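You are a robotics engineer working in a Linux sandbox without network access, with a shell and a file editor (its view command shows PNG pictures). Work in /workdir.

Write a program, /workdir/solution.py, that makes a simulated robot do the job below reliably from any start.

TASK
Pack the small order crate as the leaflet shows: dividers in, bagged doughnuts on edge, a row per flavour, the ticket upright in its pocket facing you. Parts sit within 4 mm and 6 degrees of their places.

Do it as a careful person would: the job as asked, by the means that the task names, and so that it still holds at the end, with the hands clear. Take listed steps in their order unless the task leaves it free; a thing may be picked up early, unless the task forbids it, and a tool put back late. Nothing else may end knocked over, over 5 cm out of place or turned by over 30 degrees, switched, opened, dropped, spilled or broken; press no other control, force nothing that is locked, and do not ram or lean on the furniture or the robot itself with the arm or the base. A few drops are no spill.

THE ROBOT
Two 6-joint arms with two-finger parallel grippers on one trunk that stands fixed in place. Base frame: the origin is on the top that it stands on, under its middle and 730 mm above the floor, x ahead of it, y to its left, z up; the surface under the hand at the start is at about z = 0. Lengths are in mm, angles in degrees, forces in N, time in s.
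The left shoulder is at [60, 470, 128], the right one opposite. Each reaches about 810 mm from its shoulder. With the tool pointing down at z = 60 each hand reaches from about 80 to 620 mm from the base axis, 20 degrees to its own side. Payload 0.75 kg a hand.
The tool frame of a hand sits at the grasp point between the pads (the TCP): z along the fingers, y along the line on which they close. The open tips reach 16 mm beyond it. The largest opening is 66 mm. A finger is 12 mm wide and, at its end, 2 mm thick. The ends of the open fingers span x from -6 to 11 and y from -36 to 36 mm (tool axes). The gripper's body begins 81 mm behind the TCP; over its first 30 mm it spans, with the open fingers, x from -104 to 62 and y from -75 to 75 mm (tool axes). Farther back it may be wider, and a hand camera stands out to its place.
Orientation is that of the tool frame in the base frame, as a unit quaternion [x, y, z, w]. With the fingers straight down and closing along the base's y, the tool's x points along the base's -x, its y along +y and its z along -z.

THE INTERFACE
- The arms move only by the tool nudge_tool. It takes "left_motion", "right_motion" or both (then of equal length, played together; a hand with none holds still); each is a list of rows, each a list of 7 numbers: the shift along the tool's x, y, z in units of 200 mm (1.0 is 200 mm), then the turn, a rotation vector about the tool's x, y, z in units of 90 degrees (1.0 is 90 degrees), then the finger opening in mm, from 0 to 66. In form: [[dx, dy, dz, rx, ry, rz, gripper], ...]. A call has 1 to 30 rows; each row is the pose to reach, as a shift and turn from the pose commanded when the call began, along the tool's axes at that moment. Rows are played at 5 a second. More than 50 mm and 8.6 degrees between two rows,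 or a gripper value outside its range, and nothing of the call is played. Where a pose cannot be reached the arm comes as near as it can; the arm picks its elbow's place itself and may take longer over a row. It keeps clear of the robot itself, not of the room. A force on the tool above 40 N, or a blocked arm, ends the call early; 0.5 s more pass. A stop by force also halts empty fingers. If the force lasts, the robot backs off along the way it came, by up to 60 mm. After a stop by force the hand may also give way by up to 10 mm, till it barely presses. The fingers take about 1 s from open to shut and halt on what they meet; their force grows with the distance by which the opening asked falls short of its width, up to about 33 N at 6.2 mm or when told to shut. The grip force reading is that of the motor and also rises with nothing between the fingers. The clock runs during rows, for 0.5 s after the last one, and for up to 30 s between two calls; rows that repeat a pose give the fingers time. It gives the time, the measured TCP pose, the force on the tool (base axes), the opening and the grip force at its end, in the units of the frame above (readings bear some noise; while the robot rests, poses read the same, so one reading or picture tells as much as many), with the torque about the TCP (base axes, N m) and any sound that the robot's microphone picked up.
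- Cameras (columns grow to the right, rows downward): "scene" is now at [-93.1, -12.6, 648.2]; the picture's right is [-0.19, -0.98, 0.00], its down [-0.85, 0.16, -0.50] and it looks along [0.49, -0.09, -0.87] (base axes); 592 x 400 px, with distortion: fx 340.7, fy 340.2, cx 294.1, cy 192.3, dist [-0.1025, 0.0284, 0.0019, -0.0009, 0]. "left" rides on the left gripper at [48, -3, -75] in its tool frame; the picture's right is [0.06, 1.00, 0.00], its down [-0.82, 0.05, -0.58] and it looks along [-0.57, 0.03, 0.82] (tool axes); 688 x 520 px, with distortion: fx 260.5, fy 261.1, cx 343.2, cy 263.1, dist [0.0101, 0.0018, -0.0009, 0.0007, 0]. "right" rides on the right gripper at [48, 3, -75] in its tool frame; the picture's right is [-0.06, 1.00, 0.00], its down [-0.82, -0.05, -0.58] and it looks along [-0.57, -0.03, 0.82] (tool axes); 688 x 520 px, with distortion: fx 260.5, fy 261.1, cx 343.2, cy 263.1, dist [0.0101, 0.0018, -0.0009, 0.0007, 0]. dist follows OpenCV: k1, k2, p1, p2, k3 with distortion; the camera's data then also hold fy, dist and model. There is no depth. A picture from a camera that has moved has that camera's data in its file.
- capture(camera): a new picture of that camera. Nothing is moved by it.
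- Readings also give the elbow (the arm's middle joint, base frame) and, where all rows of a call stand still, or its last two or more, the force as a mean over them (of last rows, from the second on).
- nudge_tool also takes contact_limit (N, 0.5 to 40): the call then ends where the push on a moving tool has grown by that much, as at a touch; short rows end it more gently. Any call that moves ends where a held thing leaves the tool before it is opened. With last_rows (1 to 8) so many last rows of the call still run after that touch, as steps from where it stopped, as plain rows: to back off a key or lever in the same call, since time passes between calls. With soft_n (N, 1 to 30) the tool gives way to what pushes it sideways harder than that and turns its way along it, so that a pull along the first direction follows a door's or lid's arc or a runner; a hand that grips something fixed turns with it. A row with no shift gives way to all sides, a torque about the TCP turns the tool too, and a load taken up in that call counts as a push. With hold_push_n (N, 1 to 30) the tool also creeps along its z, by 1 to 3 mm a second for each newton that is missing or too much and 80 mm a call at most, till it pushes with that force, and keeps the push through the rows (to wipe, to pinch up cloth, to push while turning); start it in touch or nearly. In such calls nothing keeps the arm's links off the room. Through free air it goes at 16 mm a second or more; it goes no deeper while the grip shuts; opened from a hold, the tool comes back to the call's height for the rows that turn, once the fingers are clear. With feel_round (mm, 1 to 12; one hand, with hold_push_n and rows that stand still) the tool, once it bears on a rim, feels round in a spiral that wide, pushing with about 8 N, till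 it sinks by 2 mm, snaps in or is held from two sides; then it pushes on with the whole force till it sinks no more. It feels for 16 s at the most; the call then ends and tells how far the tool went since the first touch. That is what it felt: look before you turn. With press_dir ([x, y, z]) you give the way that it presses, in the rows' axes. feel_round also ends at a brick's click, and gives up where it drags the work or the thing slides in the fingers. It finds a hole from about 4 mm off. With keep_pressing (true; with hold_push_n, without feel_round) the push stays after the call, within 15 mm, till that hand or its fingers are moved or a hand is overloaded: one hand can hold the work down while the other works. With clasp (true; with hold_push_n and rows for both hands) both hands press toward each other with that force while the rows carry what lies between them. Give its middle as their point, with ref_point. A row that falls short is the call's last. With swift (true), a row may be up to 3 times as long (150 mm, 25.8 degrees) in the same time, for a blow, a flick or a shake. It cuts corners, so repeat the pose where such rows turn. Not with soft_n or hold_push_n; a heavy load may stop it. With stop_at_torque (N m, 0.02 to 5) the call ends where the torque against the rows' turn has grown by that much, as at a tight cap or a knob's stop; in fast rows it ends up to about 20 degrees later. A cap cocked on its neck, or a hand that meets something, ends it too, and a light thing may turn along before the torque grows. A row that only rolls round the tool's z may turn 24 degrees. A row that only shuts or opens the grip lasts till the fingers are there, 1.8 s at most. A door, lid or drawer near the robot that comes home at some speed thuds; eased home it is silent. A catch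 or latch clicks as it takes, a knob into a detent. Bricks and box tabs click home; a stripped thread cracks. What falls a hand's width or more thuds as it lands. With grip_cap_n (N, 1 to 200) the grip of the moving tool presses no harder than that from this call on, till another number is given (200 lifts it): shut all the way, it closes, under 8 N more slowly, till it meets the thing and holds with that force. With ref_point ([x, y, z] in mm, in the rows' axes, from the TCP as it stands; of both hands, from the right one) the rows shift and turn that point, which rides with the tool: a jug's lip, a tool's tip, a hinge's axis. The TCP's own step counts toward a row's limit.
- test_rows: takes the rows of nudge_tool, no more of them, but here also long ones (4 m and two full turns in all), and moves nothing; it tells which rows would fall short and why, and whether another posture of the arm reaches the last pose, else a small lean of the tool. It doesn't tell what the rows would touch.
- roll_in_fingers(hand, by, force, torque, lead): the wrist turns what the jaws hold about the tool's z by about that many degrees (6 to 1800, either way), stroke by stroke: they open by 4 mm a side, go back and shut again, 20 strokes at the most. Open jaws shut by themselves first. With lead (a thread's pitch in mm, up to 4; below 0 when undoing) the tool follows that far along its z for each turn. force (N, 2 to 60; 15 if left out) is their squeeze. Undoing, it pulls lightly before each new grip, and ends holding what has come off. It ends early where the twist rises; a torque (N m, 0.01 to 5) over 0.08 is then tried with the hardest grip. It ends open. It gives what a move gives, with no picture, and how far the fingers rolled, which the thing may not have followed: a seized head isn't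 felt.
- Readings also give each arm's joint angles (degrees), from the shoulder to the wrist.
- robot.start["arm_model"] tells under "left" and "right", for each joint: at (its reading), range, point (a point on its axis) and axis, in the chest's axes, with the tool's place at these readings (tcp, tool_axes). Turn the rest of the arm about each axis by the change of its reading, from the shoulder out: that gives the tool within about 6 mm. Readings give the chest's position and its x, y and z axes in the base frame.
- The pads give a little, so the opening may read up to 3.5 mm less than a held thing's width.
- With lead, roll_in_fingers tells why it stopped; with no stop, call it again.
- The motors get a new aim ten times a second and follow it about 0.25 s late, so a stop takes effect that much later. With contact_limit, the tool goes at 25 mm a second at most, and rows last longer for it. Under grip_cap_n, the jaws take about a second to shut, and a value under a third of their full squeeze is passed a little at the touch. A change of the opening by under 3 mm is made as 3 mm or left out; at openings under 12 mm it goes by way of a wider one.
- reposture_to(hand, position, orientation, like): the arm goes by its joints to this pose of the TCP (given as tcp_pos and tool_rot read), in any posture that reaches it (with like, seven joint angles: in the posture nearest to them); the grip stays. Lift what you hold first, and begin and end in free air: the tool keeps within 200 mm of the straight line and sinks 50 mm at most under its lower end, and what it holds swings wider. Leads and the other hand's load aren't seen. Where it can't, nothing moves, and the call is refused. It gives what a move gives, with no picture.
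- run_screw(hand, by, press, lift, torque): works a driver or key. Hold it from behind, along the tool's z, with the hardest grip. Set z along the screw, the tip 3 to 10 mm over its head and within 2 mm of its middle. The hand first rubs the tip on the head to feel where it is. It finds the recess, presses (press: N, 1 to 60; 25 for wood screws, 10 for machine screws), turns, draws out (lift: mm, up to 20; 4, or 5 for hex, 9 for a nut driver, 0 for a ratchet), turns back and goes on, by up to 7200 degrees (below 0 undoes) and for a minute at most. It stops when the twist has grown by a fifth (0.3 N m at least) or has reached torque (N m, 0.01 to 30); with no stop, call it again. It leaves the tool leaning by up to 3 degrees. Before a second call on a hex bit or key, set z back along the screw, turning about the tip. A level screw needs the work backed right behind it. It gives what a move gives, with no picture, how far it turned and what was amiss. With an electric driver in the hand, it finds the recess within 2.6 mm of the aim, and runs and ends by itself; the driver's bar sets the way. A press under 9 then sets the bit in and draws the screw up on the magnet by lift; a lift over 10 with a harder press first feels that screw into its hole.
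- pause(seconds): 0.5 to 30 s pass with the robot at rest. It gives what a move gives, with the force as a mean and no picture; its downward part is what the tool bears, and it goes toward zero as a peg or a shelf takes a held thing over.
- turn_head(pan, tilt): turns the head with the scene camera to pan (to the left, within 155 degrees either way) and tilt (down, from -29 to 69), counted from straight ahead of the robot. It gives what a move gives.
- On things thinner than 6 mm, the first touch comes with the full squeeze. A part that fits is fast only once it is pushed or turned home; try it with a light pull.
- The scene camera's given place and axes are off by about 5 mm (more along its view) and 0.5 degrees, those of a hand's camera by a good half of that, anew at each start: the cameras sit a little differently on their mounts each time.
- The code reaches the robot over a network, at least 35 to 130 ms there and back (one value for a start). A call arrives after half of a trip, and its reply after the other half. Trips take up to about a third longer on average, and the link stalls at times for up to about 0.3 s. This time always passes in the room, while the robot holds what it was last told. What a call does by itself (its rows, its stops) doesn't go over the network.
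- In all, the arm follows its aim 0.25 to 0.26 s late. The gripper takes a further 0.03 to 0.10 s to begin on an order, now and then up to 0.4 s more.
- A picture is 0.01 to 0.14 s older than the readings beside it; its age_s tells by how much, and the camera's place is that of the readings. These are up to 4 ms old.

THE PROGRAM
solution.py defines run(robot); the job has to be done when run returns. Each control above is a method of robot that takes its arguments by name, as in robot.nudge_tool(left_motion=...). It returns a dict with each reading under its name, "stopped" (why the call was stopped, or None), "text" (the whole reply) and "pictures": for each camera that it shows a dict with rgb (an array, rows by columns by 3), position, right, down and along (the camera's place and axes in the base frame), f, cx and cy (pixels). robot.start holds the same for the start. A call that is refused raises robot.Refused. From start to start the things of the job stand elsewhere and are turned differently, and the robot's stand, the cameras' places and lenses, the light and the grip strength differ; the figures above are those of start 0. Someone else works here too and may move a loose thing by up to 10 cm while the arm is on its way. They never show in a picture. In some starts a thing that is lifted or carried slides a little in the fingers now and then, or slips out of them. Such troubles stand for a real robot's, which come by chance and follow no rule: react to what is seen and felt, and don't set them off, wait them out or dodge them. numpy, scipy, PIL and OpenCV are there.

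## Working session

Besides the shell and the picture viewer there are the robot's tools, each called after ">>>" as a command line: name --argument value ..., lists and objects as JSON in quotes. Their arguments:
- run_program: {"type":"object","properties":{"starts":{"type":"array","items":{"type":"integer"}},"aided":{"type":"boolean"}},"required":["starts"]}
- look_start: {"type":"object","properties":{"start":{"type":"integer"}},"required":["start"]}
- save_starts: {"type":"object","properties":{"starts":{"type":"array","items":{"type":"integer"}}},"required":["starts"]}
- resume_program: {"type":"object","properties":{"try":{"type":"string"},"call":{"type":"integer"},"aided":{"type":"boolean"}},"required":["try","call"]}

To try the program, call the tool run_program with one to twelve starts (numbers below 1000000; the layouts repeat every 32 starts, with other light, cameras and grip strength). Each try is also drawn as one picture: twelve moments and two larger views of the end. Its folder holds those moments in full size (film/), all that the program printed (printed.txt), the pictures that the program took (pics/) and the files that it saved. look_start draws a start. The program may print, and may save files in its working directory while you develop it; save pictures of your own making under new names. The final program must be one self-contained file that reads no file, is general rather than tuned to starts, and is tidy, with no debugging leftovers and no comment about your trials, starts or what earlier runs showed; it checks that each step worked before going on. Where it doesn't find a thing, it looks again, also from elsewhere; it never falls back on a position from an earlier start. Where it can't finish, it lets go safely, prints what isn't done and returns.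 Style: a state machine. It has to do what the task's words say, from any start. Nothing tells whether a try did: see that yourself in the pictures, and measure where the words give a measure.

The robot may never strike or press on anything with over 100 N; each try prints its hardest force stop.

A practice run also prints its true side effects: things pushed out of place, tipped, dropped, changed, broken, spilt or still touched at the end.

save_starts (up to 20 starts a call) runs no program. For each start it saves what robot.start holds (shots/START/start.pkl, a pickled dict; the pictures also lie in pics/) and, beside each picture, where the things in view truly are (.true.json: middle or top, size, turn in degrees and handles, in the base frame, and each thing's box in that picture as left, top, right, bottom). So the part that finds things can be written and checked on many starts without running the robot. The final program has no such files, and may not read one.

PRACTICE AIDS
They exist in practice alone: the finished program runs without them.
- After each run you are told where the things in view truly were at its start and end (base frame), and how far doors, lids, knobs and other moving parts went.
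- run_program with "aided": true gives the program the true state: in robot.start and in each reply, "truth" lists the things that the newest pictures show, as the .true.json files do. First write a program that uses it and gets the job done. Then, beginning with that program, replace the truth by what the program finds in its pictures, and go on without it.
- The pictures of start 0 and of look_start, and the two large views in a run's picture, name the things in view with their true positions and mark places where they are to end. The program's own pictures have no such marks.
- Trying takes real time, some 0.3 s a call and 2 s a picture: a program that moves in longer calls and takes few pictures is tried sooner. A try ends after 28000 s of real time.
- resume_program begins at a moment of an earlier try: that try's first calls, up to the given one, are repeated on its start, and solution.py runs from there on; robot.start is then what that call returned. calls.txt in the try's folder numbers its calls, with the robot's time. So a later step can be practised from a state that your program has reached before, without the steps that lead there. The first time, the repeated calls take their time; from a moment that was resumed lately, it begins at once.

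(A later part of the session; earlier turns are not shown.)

>>> run_program --starts '[21,23,7,12]' --aided true

```text
start 21: the program ran to its end; ended at 1116 s after 400 calls; force stops 0; side effects: none; picture: runs/040_start21/film.png
truly, at the start (base frame, mm): small order crate middle [280.0, -26.0, 37.0], turned -167.0 degrees; sealed strawberry doughnut middle [403.0, 230.0, 36.0], turned 101.0 degrees; sealed strawberry doughnut middle [41.0, 172.0, 36.0], turned 1.0 degrees; sealed strawberry doughnut middle [147.0, -324.0, 36.0], turned -153.0 degrees; sealed chocolate doughnut middle [221.0, 269.0, 40.0], turned -90.0 degrees; sealed chocolate doughnut middle [120.0, 322.0, 36.0], turned -156.0 degrees; sealed chocolate doughnut middle [74.0, -214.0, 36.0], turned -1.0 degrees; sealed pineapple doughnut middle [278.0, 269.0, 40.0], turned -90.0 degrees; sealed pineapple doughnut middle [272.0, -218.0, 40.0], turned -94.0 degrees; sealed pineapple doughnut middle [324.0, -305.0, 40.0], turned -94.0 degrees; crate divider middle [415.0, -430.0, 46.0], turned -125.0 degrees; crate divider middle [392.0, -463.0, 46.0], turned -125.0 degrees; order ticket middle [333.0, 382.0, 39.0], turned -74.0 degrees; sealed blueberry doughnut middle [278.0, 185.0, 40.0], turned -90.0 degrees; leaflet middle [558.0, -5.0, 133.0], turned -88.0 degrees; ribbed steel tray middle [278.0, 227.0, 8.0], turned -90.0 degrees
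truly, at the end (base frame, mm): small order crate middle [256.0, -14.0, 37.0], turned -90.0 degrees; sealed strawberry doughnut middle [197.0, 68.0, 40.0], turned -90.0 degrees; sealed strawberry doughnut middle [311.0, 68.0, 40.0], turned -90.0 degrees; sealed strawberry doughnut middle [182.0, -392.0, 36.0], turned 163.0 degrees; sealed chocolate doughnut middle [221.0, 269.0, 40.0], turned -90.0 degrees; sealed chocolate doughnut middle [120.0, 322.0, 36.0], turned -156.0 degrees; sealed chocolate doughnut middle [74.0, -214.0, 36.0], turned -1.0 degrees; sealed pineapple doughnut middle [278.0, 269.0, 40.0], turned -90.0 degrees; sealed pineapple doughnut middle [272.0, -218.0, 40.0], turned -94.0 degrees; sealed pineapple doughnut middle [324.0, -305.0, 40.0], turned -94.0 degrees; crate divider middle [253.0, 28.0, 42.0], turned -90.0 degrees; crate divider middle [253.0, -56.0, 42.0], turned 90.0 degrees; order ticket middle [333.0, 382.0, 39.0], turned -74.0 degrees; sealed blueberry doughnut middle [380.0, -309.0, 40.0], turned -94.0 degrees; ribbed steel tray middle [326.0, -264.0, 8.0], turned -94.0 degrees; piston middle [398.0, 550.0, 62.0], turned -90.0 degrees
[165] TROUBLE approach: the strawberry is not where it was
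[181] TROUBLE examine: the right arm was stopped (right hand out of reach, approached as far as the arm can: row 2
[198] TROUBLE examine: the right arm was stopped (right hand out of reach, approached as far as the arm can: row 2
[250] TROUBLE examine: the right arm was stopped (stopped: stopped in row 23 (right hand): the arm was blocked (up
[300] TROUBLE examine: the right arm was stopped (stopped: stopped in row 24 (right hand): the arm was blocked (up
[350] TROUBLE examine: the right arm was stopped (stopped: stopped in row 23 (right hand): the arm was blocked (up
[400] TROUBLE examine: the right arm was stopped (stopped: stopped in row 23 (right hand): the arm was blocked (up
^^^^^^^^^^^^^^^^
SystemError: dev limit

1.0/0 1.0/0 1.9/0 55.5/0 1.9/0 234.0/89 268.1/89 296.5/0 143.2/4 122.6/4 126.7/4 398.4/16
cpu 360

start 23: the program ran to its end; ended at 2534 s after 1018 calls; force stops 0; side effects: none; picture: runs/040_start23/film.png
truly, at the start (base frame, mm): small order crate middle [180.0, -279.0, 37.0], turned -17.0 degrees; sealed strawberry doughnut middle [409.0, -247.0, 36.0], turned 42.0 degrees; sealed strawberry doughnut middle [504.0, -53.0, 36.0], turned -76.0 degrees; sealed strawberry doughnut middle [365.0, -479.0, 40.0], turned -85.0 degrees; sealed chocolate doughnut middle [180.0, 141.0, 36.0], turned 109.0 degrees; sealed chocolate doughnut middle [108.0, -84.0, 36.0], turned -33.0 degrees; sealed chocolate doughnut middle [315.0, -567.0, 40.0], turned -85.0 degrees; sealed pineapple doughnut middle [418.0, -168.0, 36.0], turned -173.0 degrees; sealed pineapple doughnut middle [423.0, -354.0, 36.0], turned -162.0 degrees; sealed pineapple doughnut middle [199.0, -515.0, 36.0], turned 56.0 degrees; crate divider middle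 [237.0, -689.0, 46.0], turned -87.0 degrees; crate divider middle [239.0, -729.0, 46.0], turned -87.0 degrees; order ticket middle [308.0, 183.0, 39.0], turned -81.0 degrees; sealed blueberry doughnut middle [429.0, -558.0, 40.0], turned -85.0 degrees; pump barrel middle [448.0, 380.0, 38.0], turned -90.0 degrees; ribbed steel tray middle [369.0, -521.0, 8.0], turned -85.0 degrees
truly, at the end (base frame, mm): small order crate middle [262.0, -258.0, 37.0], turned -90.0 degrees; sealed strawberry doughnut middle [258.0, -176.0, 40.0], turned -90.0 degrees; sealed strawberry doughnut middle [202.0, -178.0, 40.0], turned -90.0 degrees; sealed strawberry doughnut middle [314.0, -174.0, 40.0], turned 90.0 degrees; sealed chocolate doughnut middle [201.0, -257.0, 40.0], turned -90.0 degrees; sealed chocolate doughnut middle [315.0, -258.0, 40.0], turned 90.0 degrees; sealed chocolate doughnut middle [259.0, -257.0, 40.0], turned -91.0 degrees; sealed pineapple doughnut middle [201.0, -342.0, 40.0], turned 90.0 degrees; sealed pineapple doughnut middle [316.0, -341.0, 40.0], turned 90.0 degrees; sealed pineapple doughnut middle [184.0, -523.0, 36.0], turned 77.0 degrees; crate divider middle [259.0, -216.0, 42.0], turned 90.0 degrees; crate divider middle [258.0, -299.0, 42.0], turned 90.0 degrees; order ticket middle [308.0, 183.0, 39.0], turned -81.0 degrees; ribbed steel tray middle [307.0, -545.0, 8.0], turned -80.0 degrees; sealed blueberry doughnut middle [373.0, -576.0, 40.0], turned -80.0 degrees; pump barrel middle [448.0, 380.0, 38.0], turned -90.0 degrees
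[113] TROUBLE approach: the strawberry is not where it was
[166] TROUBLE set_down: the strawberry has left the fingers
[219] TROUBLE scoop: the right arm was stopped (stopped: stopped in row 5 (right hand): the held thing left the to
[368] TROUBLE approach: the chocolate is not where it was
[478] TROUBLE approach: the chocolate is not where it was
[562] TROUBLE approach: the pineapple is not where it was
[744] TROUBLE choose: no arm can make the next move
[764] TROUBLE choose: no arm can make the next move
[784] TROUBLE choose: no arm can make the next move
[843] TROUBLE choose: no arm can make the next move
[902] TROUBLE choose: no arm can make the next move
[962] TROUBLE choose: no arm can make the next move
[1018] TROUBLE choose: no arm can make the next move
^^^^^^^^^^^^^^^^
SystemError: dev limit

1.0/0 1.0/0 3.1/0 1.3/0 1.9/0 1.3/0 1.3/1 0.9/0 1.3/0 57.5/0 0.9/0 445.5/9
cpu 592

start 7: the program ran to its end; ended at 1256 s after 527 calls; force stops 0; side effects: none; picture: runs/040_start7/film.png
truly, at the start (base frame, mm): small order crate middle [348.0, -79.0, 37.0], turned -87.0 degrees; sealed strawberry doughnut middle [151.0, 63.0, 36.0], turned -122.0 degrees; sealed strawberry doughnut middle [128.0, 243.0, 36.0], turned -99.0 degrees; sealed strawberry doughnut middle [288.0, -576.0, 36.0], turned -27.0 degrees; sealed chocolate doughnut middle [271.0, 219.0, 40.0], turned -90.0 degrees; sealed chocolate doughnut middle [386.0, 337.0, 36.0], turned 157.0 degrees; sealed chocolate doughnut middle [175.0, -90.0, 36.0], turned 143.0 degrees; sealed pineapple doughnut middle [518.0, 202.0, 36.0], turned 77.0 degrees; sealed pineapple doughnut middle [177.0, -193.0, 36.0], turned 33.0 degrees; sealed pineapple doughnut middle [240.0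, -372.0, 36.0], turned -98.0 degrees; crate divider middle [307.0, -457.0, 46.0], turned -86.0 degrees; crate divider middle [309.0, -497.0, 46.0], turned -86.0 degrees; order ticket middle [280.0, 348.0, 39.0], turned -94.0 degrees; piston middle [448.0, 500.0, 62.0], turned -90.0 degrees; return spring middle [378.0, 500.0, 15.0], turned -90.0 degrees; pump barrel middle [448.0, 580.0, 38.0], turned -90.0 degrees
truly, at the end (base frame, mm): small order crate middle [349.0, -78.0, 37.0], turned -87.0 degrees; sealed strawberry doughnut middle [284.0, 3.0, 40.0], turned 93.0 degrees; sealed strawberry doughnut middle [342.0, 4.0, 40.0], turned 93.0 degrees; sealed strawberry doughnut middle [399.0, 7.0, 40.0], turned 93.0 degrees; sealed chocolate doughnut middle [287.0, -80.0, 40.0], turned 93.0 degrees; sealed chocolate doughnut middle [347.0, -78.0, 40.0], turned 93.0 degrees; sealed chocolate doughnut middle [402.0, -75.0, 40.0], turned -87.0 degrees; sealed pineapple doughnut middle [293.0, -165.0, 40.0], turned -87.0 degrees; sealed pineapple doughnut middle [407.0, -156.0, 40.0], turned -87.0 degrees; sealed pineapple doughnut middle [351.0, -161.0, 40.0], turned 93.0 degrees; crate divider middle [347.0, -120.0, 42.0], turned -87.0 degrees; crate divider middle [343.0, -37.0, 42.0], turned -87.0 degrees; order ticket middle [444.0, -73.0, 79.0], turned -87.0 degrees; sealed blueberry doughnut middle [416.0, -361.0, 40.0], turned -89.0 degrees; divider holder middle [308.0, -477.0, 13.0], turned -86.0 degrees; ribbed steel tray middle [358.0, -321.0, 8.0], turned -89.0 degrees
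[86] TROUBLE approach: the strawberry is not where it was
[136] TROUBLE approach: the strawberry is not where it was
[216] TROUBLE approach: the chocolate is not where it was
[295] TROUBLE approach: the chocolate is not where it was
[346] TROUBLE approach: the chocolate is not where it was
The crate is packed.
0.8/0 1.0/0 1.5/0 1.3/0 1.3/0 2.1/0 1.7/0 0.8/0 1.2/0 1.3/0 2.2/0 0.0/0
cpu 258

start 12: the program ran to its end; ended at 1258 s after 518 calls; force stops 0; side effects: none; picture: runs/040_start12/film.png
truly, at the start (base frame, mm): small order crate middle [301.0, -22.0, 37.0], turned -86.0 degrees; sealed strawberry doughnut middle [488.0, 402.0, 36.0], turned -144.0 degrees; sealed strawberry doughnut middle [39.0, 241.0, 36.0], turned -72.0 degrees; sealed strawberry doughnut middle [397.0, -208.0, 36.0], turned 99.0 degrees; sealed chocolate doughnut middle [-8.0, 95.0, 36.0], turned 8.0 degrees; sealed chocolate doughnut middle [335.0, 185.0, 40.0], turned -90.0 degrees; sealed chocolate doughnut middle [221.0, -309.0, 40.0], turned -90.0 degrees; sealed pineapple doughnut middle [451.0, 276.0, 36.0], turned -125.0 degrees; sealed pineapple doughnut middle [110.0, -30.0, 36.0], turned 118.0 degrees; sealed pineapple doughnut middle [112.0, -218.0, 36.0], turned -71.0 degrees; crate divider middle [322.0, -435.0, 46.0], turned -58.0 degrees; crate divider middle [343.0, -469.0, 46.0], turned -58.0 degrees; order ticket middle [247.0, 392.0, 39.0], turned -107.0 degrees; sealed blueberry doughnut middle [278.0, 185.0, 40.0], turned -90.0 degrees; sealed blueberry doughnut middle [335.0, -309.0, 40.0], turned -90.0 degrees; ribbed steel tray middle [278.0, -267.0, 8.0], turned -90.0 degrees
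truly, at the end (base frame, mm): small order crate middle [306.0, -19.0, 37.0], turned -87.0 degrees; sealed strawberry doughnut middle [357.0, 66.0, 40.0], turned 93.0 degrees; sealed strawberry doughnut middle [299.0, 64.0, 40.0], turned 93.0 degrees; sealed strawberry doughnut middle [242.0, 62.0, 40.0], turned -87.0 degrees; sealed chocolate doughnut middle [-8.0, 95.0, 36.0], turned 8.0 degrees; sealed chocolate doughnut middle [245.0, -22.0, 40.0], turned 93.0 degrees; sealed chocolate doughnut middle [193.0, -321.0, 40.0], turned -82.0 degrees; sealed pineapple doughnut middle [451.0, 276.0, 36.0], turned -125.0 degrees; sealed pineapple doughnut middle [110.0, -30.0, 36.0], turned 118.0 degrees; sealed pineapple doughnut middle [112.0, -218.0, 36.0], turned -71.0 degrees; crate divider middle [305.0, -60.0, 42.0], turned -87.0 degrees; crate divider middle [301.0, 22.0, 42.0], turned -87.0 degrees; order ticket middle [247.0, 392.0, 39.0], turned -107.0 degrees; ribbed steel tray middle [243.0, -271.0, 8.0], turned -82.0 degrees; sealed blueberry doughnut middle [306.0, -304.0, 40.0], turned -82.0 degrees; divider holder middle [333.0, -452.0, 13.0], turned -58.0 degrees
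[157] TROUBLE approach: the strawberry is not where it was
[320] TROUBLE approach: the chocolate is not where it was
[372] TROUBLE grasp: the right arm was stopped (stopped: stopped in row 5 (right hand): the arm was blocked (upper
[375] TROUBLE recover: the right arm was stopped (stopped: stopped in row 9 (right hand): the arm was blocked (upp
[394] TROUBLE grasp: the right arm was stopped (stopped: stopped in row 6 (right hand): the arm was blocked (upper
[454] TROUBLE grasp: the right arm was stopped (stopped: stopped in row 5 (right hand): the arm was blocked (upper
[457] TROUBLE recover: the right arm was stopped (stopped: stopped in row 8 (right hand): the arm was blocked (upp
[515] TROUBLE grasp: the right arm was stopped (stopped: stopped in row 7 (right hand): the arm was blocked (upper
[518] TROUBLE recover: the right arm was stopped (stopped: stopped in row 9 (right hand): the arm was blocked (upp
^^^^^^^^^^^^^^^^
SystemError: dev limit

1.0/0 1.0/0 1.6/0 1.1/0 2.2/0 0.9/0 57.6/0 114.6/0 158.8/25 209.7/25 263.0/25 436.1/20
cpu 315
```

```bash
cd /workdir; for s in 21 12; do grep "TROUBLE\|KNOCK\|\] plan\|\] map\|examine" runs/040_start$s/notes.txt | tail -n +$([ $s = 21 ] && echo 7 || echo 14) | head -14 | cut -c1-330; echo; done; grep "TROUBLE\|KNOCK\|\] plan\|examine\|scoop\|carried" runs/040_start23/notes.txt | tail -n +5| head -64 | cut -c1-175
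```

```text
[155] plan strawberry [ 146.2 -321.2] right lean 20 True grasp rest 1 cost 0.6 the middle strawberry doughnut true-err [ 0.5  2.9  0.  -0.3] tilt 0
KNOCKED [ 146.2 -321.2   36. ]
[165] TROUBLE approach: the strawberry is not where it was
[174] map suspects [array([ 166.7, -385.3]), array([ 146.2, -321.2]), array([ 380.9, -427.4]), array([ 521.3, -193.5]), array([523.3, -83.7])] trays [array([ 330.3, -262.5]), array([280.1, 228. ])] 
[181] TROUBLE examine: the right arm was stopped (right hand out of reach, approached as far as the arm can: row 2 (row 2: the arm would meet the robot's body; short by 14.0 mm and 1.0 degrees))
[191] map suspects [array([ 165.9, -384.4]), array([ 146.2, -321.2]), array([ 379.9, -426.1]), array([ 520.8, -193.5]), array([523.1, -83.4])] trays [array([ 329.7, -259.9]), array([280. , 228.1])] 
[198] TROUBLE examine: the right arm was stopped (right hand out of reach, approached as far as the arm can: row 2 (row 2: the arm would meet the robot's body; short by 13.0 mm and 1.0 degrees))
[246] map suspects [array([ 167.7, -383.6]), array([ 146.2, -321.2]), array([ 380.1, -426.2]), array([ 519.7, -195.4]), array([521.7, -85.5])] trays [array([ 330. , -264.2]), array([279.4, 228.1])] 
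[250] TROUBLE examine: the right arm was stopped (stopped: stopped in row 23 (right hand): the arm was blocked (upper arm on something outside); the commanded pose is now the measured one)
[296] map suspects [array([ 167.7, -383.4]), array([ 146.2, -321.2]), array([ 379.3, -426.3]), array([ 518.7, -194.8]), array([521.7, -85.8])] trays [array([ 331. , -258.6]), array([281.5, 227.3])] 
[300] TROUBLE examine: the right arm was stopped (stopped: stopped in row 24 (right hand): the arm was blocked (upper arm on something outside); the commanded pose is now the measured one)
[346] map suspects [array([ 167.5, -383. ]), array([ 146.2, -321.2]), array([ 379.6, -425.9]), array([ 518.5, -194.8]), array([520.9, -85.2])] trays [array([ 330.8, -258.4]), array([281.4, 227.2])] 
[350] TROUBLE examine: the right arm was stopped (stopped: stopped in row 23 (right hand): the arm was blocked (upper arm on something outside); the commanded pose is now the measured one)
[396] map suspects [array([ 167.6, -382.9]), array([ 146.2, -321.2]), array([ 379.8, -425.1]), array([ 518.7, -195.1]), array([520.8, -85.6])] trays [array([ 329.5, -264. ]), array([281.2, 227.2])] 

[217] examine strawberry [ 373.1 -198.5] score 0.43 share 0.54 (array([ 354. , -186.5,   21.6]), array([12.9, 94.2, 30.9]), 'TRUE [ 354. -188.   26.] tilt 74 yaw 91.0')
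[217] plan strawberry [ 354.  -186.5] right lean 0 False scoop rest 1 cost 4.4 [ 490. -370.] true-err [-1.5  0.1 -4.4  5. ] tilt 74
[240] examine strawberry [ 353.8 -188.2] score 0.36 share 0.50 (array([ 366.4, -213.5,   17. ]), array([-5.9, 93.5, 34.9]), 'TRUE [ 365. -214.   21.] tilt 90 yaw 94.0')
[240] plan strawberry [ 366.4 -213.5] right lean 0 False scoop rest 1 cost 4.8 [ 490. -370.] true-err [-0.4  1.4 -4.  -3.5] tilt 90
[263] examine strawberry [ 366.6 -212.9] score 0.39 share 0.53 (array([ 360.6, -183.8,   18. ]), array([  5.6,  99.2, -11.2]), 'TRUE [ 362. -185.   21.] tilt 90 yaw 96.0')
[263] plan strawberry [ 360.6 -183.8] right lean 0 False scoop rest 1 cost 4.5 [ 490. -370.] true-err [-1.3 -1.3 -0.5  1.6] tilt 90
[291] examine strawberry [ 489.6 -369.5] score 0.46 share 0.52 (array([ 491.4, -371.7,   37.1]), array([-3.9,  1.9, 99.9]), 'TRUE [ 491. -372.   36.] tilt 0 yaw 179.0')
[291] plan strawberry [ 491.4 -371.7] right lean 10 True grasp rest 1 cost 0.1 the near strawberry doughnut true-err [-0.4 -0.3  1.1  1.4] tilt 0
[318] plan chocolate [ 228.5 -311.3] right lean 0 True grasp rest 1 cost 0.0 the middle chocolate doughnut true-err [  4.7 -36.5   0.   -4.8] tilt 0
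[320] TROUBLE approach: the chocolate is not where it was
[328] map suspects [array([ 197.8, -322.6]), array([ 317.4, -434.3]), array([ 530.5, -236.7]), array([ 528.1, -127.7]), array([509.4,  82.3])] trays [array([280.3, 229.7]), array([ 247.7, -271.5])] 
[334] examine chocolate [ 197.8 -322.6] score 0.48 share 0.54 (array([ 193.4, -321.3,   38. ]), array([-4.2,  1.3, 99.9]), 'TRUE [ 193. -321.   40.] tilt 0 yaw -82.0')
[334] plan chocolate [331.3 183.7] left lean 0 True grasp rest 1 cost 0.0 the near chocolate doughnut true-err [-1.3  3.7  0.   2.3] tilt 0
[366] plan chocolate [ 193.4 -321.3] right lean 0 True grasp rest 1 cost 0.2 the far chocolate doughnut true-err [-0.3 -0.4 -2.  -0. ] tilt 0

[105] plan strawberry [ 363.1 -483.6] right lean 0 True grasp rest 1 cost 0.0 the near strawberry doughnut true-err [-4.5  2.3  0.  -2.6] tilt 0
KNOCKED [ 363.1 -483.6   40. ]
[113] TROUBLE approach: the strawberry is not where it was
[127] examine strawberry [ 345.5 -462.9] score 0.55 share 0.62 (array([ 345.3, -484.2,   29.1]), array([ 2.4, 89.4, 44.7]), 'TRUE [ 355. -480.   32.] tilt 61 yaw -88.0')
[127] plan strawberry [ 345.3 -484.2] right lean 0 False scoop rest 1 cost 5.1 [ 430. -700.] true-err [ 3.8 -9.9 -2.9  0.1] tilt 61
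[137] scoop 60.9
[139] scoop 14.3
[149] examine strawberry [ 342.9 -484.4] score 0.53 share 0.59 (array([ 317.2, -492.8,   30.4]), array([ 4.4, 83.7, 54.6]), 'TRUE [ 326. -489.   32.] tilt 61 yaw -83.0')
[149] plan strawberry [ 317.2 -492.8] right lean 0 False scoop rest 1 cost 5.2 [ 430. -700.] true-err [ 2.7 -9.2 -1.6  2. ] tilt 61
[159] scoop 65.3
[162] scoop 41.8
[166] TROUBLE set_down: the strawberry has left the fingers
[183] examine strawberry [ 438.  -699.8] score 0.05 share 0.13 (array([ 366.4, -606.8,   75. ]), array([-70.3,   0.3, -71.1]), 'TRUE [ 303. -499.   32.] tilt 62 yaw -82.0')
[189] examine chocolate [ 545.1 -532.8] score 0.08 share 0.21 (array([ 525.7, -500.5,   32.9]), array([88.2, 46.4, -8.2]), 'TRUE [ 272. -585.   40.] tilt 0 yaw -80.0')
[196] examine chocolate [ 243.3 -650.6] score 0.37 share 0.46 (array([ 261.9, -587.8,   37.1]), array([ 2.8,  2.4, 99.9]), 'TRUE [ 272. -585.   40.] tilt 0 yaw -80.0')
[203] examine strawberry [ 268.2 -586.4] score 0.41 share 0.47 (array([ 292.8, -501.4,   28.4]), array([ 3.2, 92.4, 38. ]), 'TRUE [ 303. -499.   32.] tilt 62 yaw -82.0')
[203] plan strawberry [ 292.8 -501.4] right lean 0 False scoop rest 1 cost 5.9 [ 520. -670.] true-err [  1.  -10.4  -3.6  -0.4] tilt 62
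[213] scoop 58.8
[216] scoop 47.3
[219] TROUBLE scoop: the right arm was stopped (stopped: stopped in row 5 (right hand): the held thing left the tool; the commanded pose is now the measured one)
[276] examine strawberry [ 296.3 -508.5] score 0.46 share 0.57 (array([ 294. , -520.8,   39.2]), array([-5.5,  4.4, 99.8]), 'TRUE [ 305. -517.   40.] tilt 0 yaw -81.0')
[276] plan strawberry [ 404.2 -247.5] right lean 0 True grasp rest 1 cost 0.0 the middle strawberry doughnut true-err [-3.9  2.8  0.  -1.8] tilt 0
[302] plan strawberry [ 294.  -520.8] right lean 0 True grasp rest 1 cost 0.0 the far strawberry doughnut true-err [-2.1 11.5 -0.8 -1.6] tilt 0
[332] plan strawberry [503.8 -53.3] right lean 30 True grasp rest 1 cost 1.0 the near strawberry doughnut true-err [-0.2  0.3  0.  -0.2] tilt 0
[359] plan chocolate [105.7 -82.9] right lean 0 True grasp rest 1 cost 0.0 the near chocolate doughnut true-err [2.5 0.3 0.  0.3] tilt 0
KNOCKED [105.7 -82.9  36. ]
[368] TROUBLE approach: the chocolate is not where it was
[383] examine chocolate [  80.9 -122.8] score 0.61 share 0.69 (array([  74.4, -123.9,   34.4]), array([  2.7,  -0.2, 100. ]), 'TRUE [  81. -127.   36.] tilt 0 yaw -33.0')
[389] examine pineapple [105.7 -82.9] score 0.06 share 0.18 (array([  71.4, -133.1,   64.7]), array([-70.8,  -7.3, -70.2]), 'TRUE [ 418. -168.   36.] tilt 0 yaw -173.0')
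[397] examine pineapple [277.  171.4] score 0.08 share 0.25 (array([303.9, 174.8,  19.1]), array([  -0.9,   -2.5, -100. ]), 'TRUE [ 418. -168.   36.] tilt 0 yaw -173.0')
[403] examine pineapple [226.3 291.5] score 0.16 share 0.36 (array([300.9, 195.6,  21.3]), array([-88. ,  46.9,   7.9]), 'TRUE [ 418. -168.   36.] tilt 0 yaw -173.0')
[413] examine pineapple [ 174.  -518.1] score 0.44 share 0.51 (array([ 177.6, -526.2,   30.8]), array([ 0.7, -4.6, 99.9]), 'TRUE [ 184. -523.   36.] tilt 0 yaw 77.0')
[413] plan chocolate [ 261.9 -587.8] right lean 0 True grasp rest 1 cost 0.0 the middle chocolate doughnut true-err [-6.8  3.1 -2.9  0.3] tilt 0
[441] plan chocolate [  74.4 -123.9] right lean 0 True grasp rest 1 cost 0.0 the far chocolate doughnut true-err [7.2 1.  0.  0.1] tilt 0
[469] plan chocolate [181.  142.5] right lean 20 True grasp rest 1 cost 0.6 the near chocolate doughnut true-err [ 1.1 -1.4  0.  -0.4] tilt 0
KNOCKED [181.  142.5  36. ]
[478] TROUBLE approach: the chocolate is not where it was
[494] examine chocolate [107.9 118.6] score 0.57 share 0.65 (array([100.3, 120.6,  21.5]), array([-8.2, 99.6,  2.9]), 'TRUE [105. 118.  21.] tilt 90 yaw 107.0')
[494] plan chocolate [100.3 120.6] left lean 0 False scoop rest 1 cost 3.6 [130.  80.] true-err [-3.9 -3.8  0.5 -1.7] tilt 90
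[504] scoop 56.8
[506] scoop 55.4
[510] carried true-err [-0.2  5.3  0.8  0.2] tilt 4
[525] examine chocolate [123.5  80.7] score 0.64 share 0.72 (array([121.9,  77.3,  37.5]), array([ 7.4,  2. , 99.7]), 'TRUE [128.  76.  36.] tilt 0 yaw -144.0')
[525] plan chocolate [121.9  77.3] right lean 10 True grasp rest 1 cost 0.1 the near chocolate doughnut true-err [ 4.2 -4.6  1.5 -1.2] tilt 0
[554] plan pineapple [ 417.2 -352.8] right lean 0 True grasp rest 1 cost 0.0 the near pineapple doughnut true-err [-5.2  2.9  0.   4.9] tilt 0
KNOCKED [ 417.2 -352.8   36. ]
[562] TROUBLE approach: the pineapple is not where it was
[576] examine pineapple [ 447.9 -416.1] score 0.56 share 0.63 (array([ 442.5, -420.9,   35.4]), array([ -3. ,   0.6, 100. ]), 'TRUE [ 451. -419.   36.] tilt 0 yaw -164.0')
[576] plan pineapple [ 412.6 -171.5] right lean 0 True grasp rest 1 cost 0.0 the near pineapple doughnut true-err [-5.8 -2.8  0.   3.2] tilt 0
[602] plan pineapple [ 442.5 -420.9] right lean 0 True grasp rest 1 cost 0.0 the far pineapple doughnut true-err [-8.6  0.5  0.  -0.7] tilt 0
[629] plan pineapple [ 177.6 -526.2] right lean 30 False grasp rest 1 cost 2.2 [ 490. -670.] true-err [-4.5  5.5  0.  -2.2] tilt 0
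[633] plan pineapple [ 176.6 -523.7] right lean -12 False grasp rest 1 cost 2.8 [ 490. -670.] true-err [-2.3  7.   0.  -0.8] tilt 0
[637] plan pineapple [ 174.2 -521.5] right lean 20 False grasp rest 1 cost 3.3 [ 490. -670.] true-err [-0.7  9.9  0.   0.5] tilt 0
[641] plan pineapple [ 175.1 -522.6] right lean 10 False grasp rest 1 cost 3.0 [ 490. -670.] true-err [-1.6  8.7  0.   0.3] tilt 0
[644] plan pineapple [ 175.4 -522.1] right lean 0 False grasp rest 1 cost 3.1 [ 490. -670.] true-err [-1.   8.6  0.  -0.6] tilt 0
[647] plan pineapple [ 174.7 -522. ] right lean 30 False grasp rest 1 cost 3.7 [ 490. -670.] true-err [-1.1  9.3  0.  -0.6] tilt 0
[650] plan pineapple [ 175.9 -523.2] right lean 0 False grasp rest 1 cost 2.9 [ 490. -670.] true-err [-2.   7.9  0.  -0.3] tilt 0
[654] plan pineapple [ 175.  -521.3] right lean -24 False grasp rest 1 cost 3.9 [ 490. -670.] true-err [-0.4  9.2  0.   0.3] tilt 0
[657] plan pineapple [ 174.8 -521.6] right lean 10 False grasp rest 1 cost 4.4 [ 490. -670.] true-err [-0.7  9.3  0.  -0.8] tilt 0
[660] plan pineapple [ 175.3 -521.6] right lean -24 False grasp rest 1 cost 4.8 [ 490. -670.] true-err [-0.6  8.8  0.   0.9] tilt 0
[663] plan pineapple [ 175.4 -522.2] right lean -12 False grasp rest 1 cost 5.0 [ 490. -670.] true-err [-1.2  8.5  0.  -0.2] tilt 0
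[666] plan pineapple [ 174.2 -522. ] right lean 20 False grasp rest 1 cost 6.0 [ 490. -670.] true-err [-1.2  9.8  0.  -0.6] tilt 0
[670] plan pineapple [ 174.3 -520.9] right lean 20 False grasp rest 1 cost 6.9 [ 490. -670.] true-err [-0.2  9.9  0.   1.3] tilt 0
[674] plan pineapple [ 176.4 -523. ] right lean -24 False grasp rest 1 cost 5.3 [ 490. -670.] true-err [-1.8  7.4  0.   0.5] tilt 0
```

View /workdir/runs/040_start12/film.png

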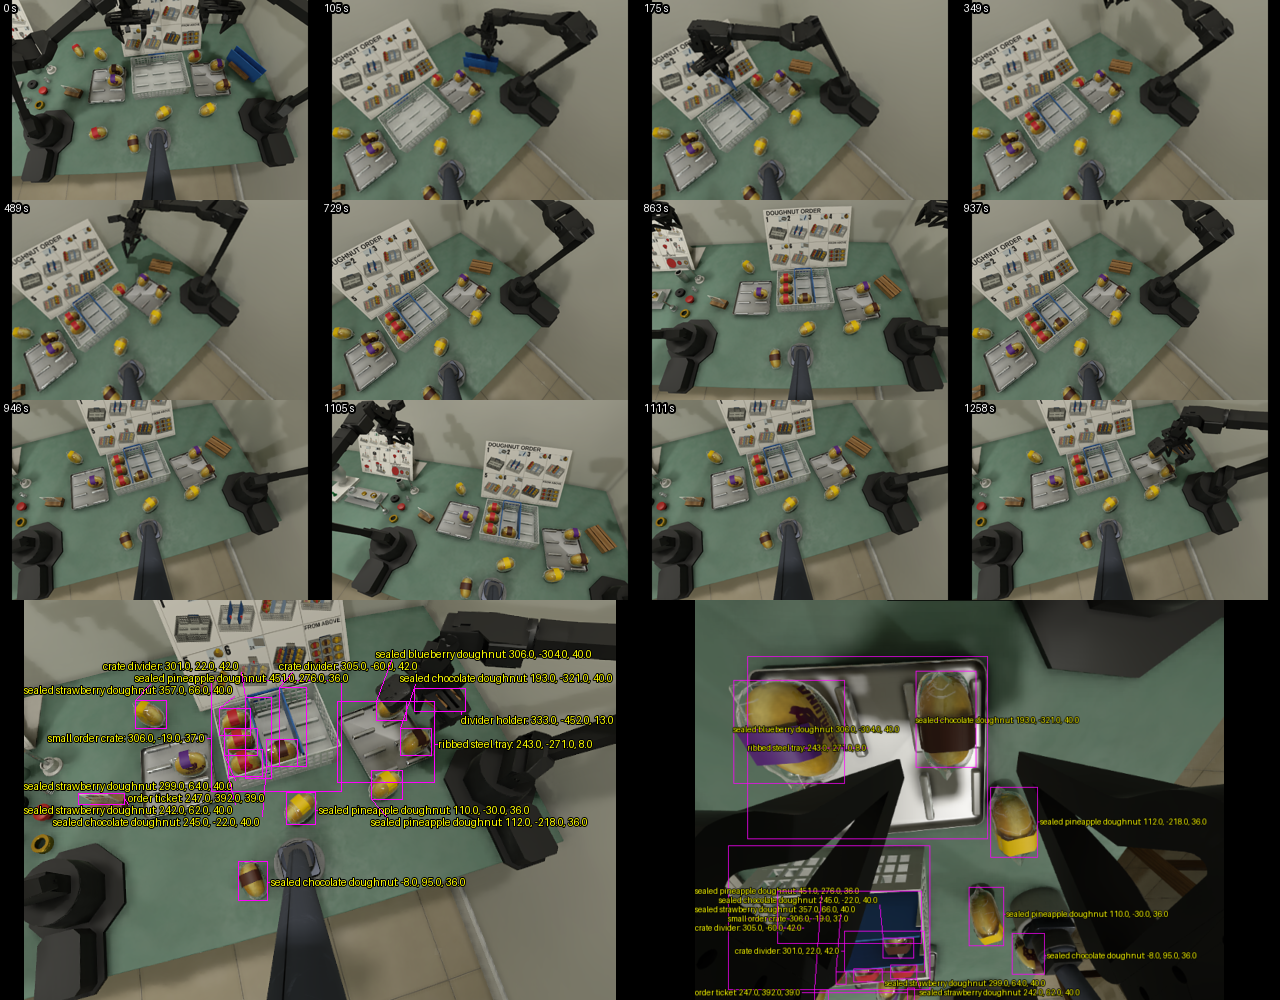

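```bash
cd /workdir && ls && wc -l parts/*.py && cat parts/p1*.py parts/p2*.py
```

```text
__pycache__
_all.py
build.py
cal.pkl
campose.pkl
cfit.py
cfit2.py
cfit3.py
cfit4.py
dev.py
devlib.py
dn.pkl
fr.py
geo.py
kin.py
lay.py
mont.py
parts
parts_v1
parts_v2
pics
plotlay.py
poses0.pkl
poses1.pkl
poses2.pkl
rep.py
runs
shots
solution.py
start0
sub.py
t_51.py
t_acc.py
t_arm.py
t_cal.py
t_cal2.py
t_cal3.py
t_crate.py
t_div.py
t_dn0.py
t_dn1.py
t_dn2.py
t_dn3.py
t_dn4.py
t_dn5.py
t_dv0.py
t_dvs.py
t_ekf.py
t_fing.py
t_fr.py
t_glob.py
t_gr.py
t_h2.py
t_held.py
t_heldstat.py
t_log.py
t_lost.py
t_mov.py
t_mov2.py
t_n.py
t_o.py
t_pics.py
t_plan.py
t_probe.py
t_reg.py
t_rep.py
t_right.py
t_room.py
t_sc.sh
t_scene.py
t_scene2.py
t_sco.py
t_seat.py
t_slide.py
t_tk.py
t_top.py
t_tr.py
t_tr2.py
t_wall.py
t_wide.py
t_wide2.py
topv.py
tri.py
world.pkl
x_arm.py
x_dev.py
x_drop.py
x_drop1.py
x_flat.py
x_flat_pinch.py
x_knock.py
x_probe.py
x_scoop.py
zoom.py
   102 parts/p1_geometry.py
   109 parts/p2_kinematics.py
   249 parts/p3_vision.py
   163 parts/p4_shapes.py
   211 parts/p5_search.py
   402 parts/p6_plan.py
   172 parts/p7_arm.py
   626 parts/p8_job.py
  2034 total
"""Packs the small order crate: dividers, three rows of doughnuts, the ticket.

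Lengths are in mm and angles in degrees. A pose is a 4x4 matrix, and a small change of
a pose is a 6-vector (shift, rotation vector) in the axes of that pose.
"""
from collections import Counter, namedtuple
from contextlib import suppress
from functools import cached_property
from itertools import product

import cv2
import numpy as np
from scipy.optimize import linear_sum_assignment
from scipy.spatial.transform import Rotation

# ---------------------------------------------------------------------------- geometry

X, Y, Z = np.eye(3)
RAD = np.pi / 180
inv = np.linalg.inv
norm = np.linalg.norm


def frame(position=(0, 0, 0), axes=np.eye(3)):
    pose = np.eye(4)
    pose[:3, :3], pose[:3, 3] = axes, position
    return pose


def shift(x=0.0, y=0.0, z=0.0):
    return frame((x, y, z))


def turn(axis, angle):
    """A turn about the x (0), y (1) or z (2) axis."""
    pose = np.eye(4)
    i, j = (axis + 1) % 3, (axis + 2) % 3
    pose[i, i] = pose[j, j] = np.cos(angle * RAD)
    pose[j, i] = np.sin(angle * RAD)
    pose[i, j] = -pose[j, i]
    return pose


def standing(x, y, z, yaw):
    return shift(x, y, z) @ turn(2, yaw)


def yaw_of(pose):
    return np.arctan2(pose[1, 0], pose[0, 0]) / RAD


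def levelled(pose, like):
    """A pose with the height and the tilt of another."""
    return standing(*pose[:2, 3], like[2, 3], yaw_of(pose @ inv(like))) @ frame(axes=like[:3, :3])


def tilt_of(direction):
    """The angle from straight up."""
    return np.arccos(np.clip(direction[2], -1, 1)) / RAD


def wrap(angle, period=360):
    return (angle + period / 2) % period - period / 2


def apply(pose, points):
    return np.asarray(points, float) @ pose[:3, :3].T + pose[:3, 3]


def moved(change):
    return frame(change[:3], cv2.Rodrigues(np.asarray(change[3:], float) * RAD)[0])


def change_of(pose):
    return np.r_[pose[:3, 3], Rotation.from_matrix(pose[:3, :3]).as_rotvec(degrees=True)]


def between(a, b):
    return change_of(inv(a) @ b)


def carry(pose):
    """The matrix that takes small changes from the axes of `pose` to those it is given in."""
    axes, matrix = pose[:3, :3], np.zeros((6, 6))
    matrix[:3, :3] = matrix[3:, 3:] = axes
    matrix[:3, 3:] = np.cross(pose[:3, 3], axes.T).T * RAD
    return matrix


def spread(*sigmas):
    return np.diag(np.square(sigmas, dtype=float))


def ramp(value, low, high):
    """0 at `low`, 1 at `high`, clipped beyond."""
    return np.clip((value - low) / (high - low), 0, 1)


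def unit(vectors):
    return vectors / (norm(vectors, axis=-1, keepdims=True) + 1e-9)


# ---------------------------------------------------------------------------- the arms' geometry

SIDES = ("left", "right")
SHOULDERS = {"left": np.array([60.0, 470, 128]), "right": np.array([60.0, -470, 128])}
UPPER_ARM, FOREARM, HAND = np.array([59.55, 0, 300]), 300.0, 199.7
JOINT_LOW = np.array([-170, -99, 20, -170, 12, -170])
JOINT_HIGH = np.array([170, 66, 172, 170, 122, 170])
DOWN = turn(1, 180)


def links(side, joints):
    """The frames of the shoulder, the elbow, the wrist and the tool."""
    shoulder = frame(SHOULDERS[side]) @ turn(2, joints[0]) @ turn(1, joints[1])
    elbow = shoulder @ frame(UPPER_ARM) @ turn(1, joints[2])
    wrist = elbow @ shift(z=FOREARM) @ turn(2, joints[3]) @ turn(1, joints[4])
    return shoulder, elbow, wrist, wrist @ turn(2, joints[5]) @ shift(z=HAND)


def tool_at(side, joints):
    return links(side, joints)[-1]


def joints_at(side, tool):
    """The elbow-up posture for a pose of the tool; the arm is stretched where that is too far."""
    wrist = tool[:3, 3] - HAND * tool[:3, 2] - SHOULDERS[side]
    upper, kink = norm(UPPER_ARM), np.arctan2(UPPER_ARM[0], UPPER_ARM[2])
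    bend = np.arccos(np.clip((wrist @ wrist - upper ** 2 - FOREARM ** 2) / (2 * upper * FOREARM), -1, 1))
    lean = np.arctan2(norm(wrist[:2]), wrist[2]) - np.arctan2(FOREARM * np.sin(bend), upper + FOREARM * np.cos(bend))
    waist, shoulder, elbow = np.array([np.arctan2(wrist[1], wrist[0]), lean - kink, bend + kink]) / RAD
    rest = (turn(2, waist) @ turn(1, shoulder + elbow)).T @ tool
    hand = np.arctan2(rest[1, 2], rest[0, 2]), np.arccos(np.clip(rest[2, 2], -1, 1)), np.arctan2(rest[2, 1], -rest[2, 0])
    return np.r_[waist, shoulder, elbow, np.array(hand) / RAD]


def within_limits(joints):
    return bool(((joints > JOINT_LOW) & (joints < JOINT_HIGH)).all())


def reading_of(reply, side):
    return frame(reply[f"{side}_tcp_pos"], Rotation.from_quat(reply[f"{side}_tool_rot"]).as_matrix())


class Calibration:
    """A Kalman filter over what the readings leave out, and over the crate's place.

    For each arm it holds the error of its foot, of its joints' zeros and of its camera's mount,
    and for the head that of its camera's mount.
    """
    ARM = [1.5, 1.5, 1.5, 0.35, 0.35, 0.1, 1.2, 0.5, 0.7, 3.0, 1.0, 2.5, 2.0, 2.3, 3.3, 0.2, 0.2, 0.2]
    FOOT, ZEROS, MOUNT = slice(0, 6), slice(6, 12), slice(12, 18)
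    HEAD, CRATE = slice(36, 42), slice(42, 45)
    UNMODELLED = spread(0.6, 0.6, 0.6, 0.13, 0.13, 0.13)

    def __init__(self, mounts):
        self.mounts = mounts
        self.state = np.zeros(45)
        self.doubt = spread(*self.ARM, *self.ARM, 3.5, 3.5, 7, 0.55, 0.55, 0.5, 1, 1, 1)

    def part(self, side, which):
        return self.state[18 * SIDES.index(side):][which]

    def tool(self, side, joints):
        return moved(self.part(side, self.FOOT)) @ tool_at(side, joints + self.part(side, self.ZEROS))

    def joints(self, side, tool):
        return joints_at(side, inv(moved(self.part(side, self.FOOT))) @ tool) - self.part(side, self.ZEROS)

    def mount(self, side):
        return self.mounts[side] @ moved(self.part(side, self.MOUNT))

    def camera(self, view):
        if view.camera == "scene":
            return view.stated @ moved(self.state[self.HEAD])
        joints = joints_at(view.camera, view.stated @ inv(self.mounts[view.camera]))
        return self.tool(view.camera, joints) @ self.mount(view.camera)

    def correct(self, view):
        view.pose, view.doubt, _ = self.expect(lambda: self.camera(view), self.UNMODELLED)
        return view

    def crate(self):
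        x, y, yaw = self.state[self.CRATE]
        return standing(x, y, 0, yaw)

    def set_crate(self, pose, sigma, sigma_yaw):
        self.state[self.CRATE] = *pose[:2, 3], yaw_of(pose)
        self.doubt[self.CRATE, :] = self.doubt[:, self.CRATE] = 0
        self.loosen_crate(sigma, sigma_yaw)

    def loosen_crate(self, sigma, sigma_yaw):
        self.doubt[self.CRATE, self.CRATE] += spread(sigma, sigma, sigma_yaw)

    def expect(self, model, noise):
        """The pose that `model` gives for the present state, its doubt, and its slopes over the state."""
        pose, slopes = model(), np.zeros((6, len(self.state)))
        for k in range(len(self.state)):
            self.state[k] += 0.01
            slopes[:, k] = between(pose, model()) / 0.01
            self.state[k] -= 0.01
        return pose, slopes @ self.doubt @ slopes.T + noise, slopes

    def learn(self, expected, seen):
        """Takes in a fit that began from what `expect` gave."""
        pose, doubt, slopes = expected
        gain = self.doubt @ slopes.T @ inv(doubt)
        self.state += gain @ between(pose, seen.pose)
        self.doubt -= gain @ (doubt - seen.doubt) @ gain.T
```

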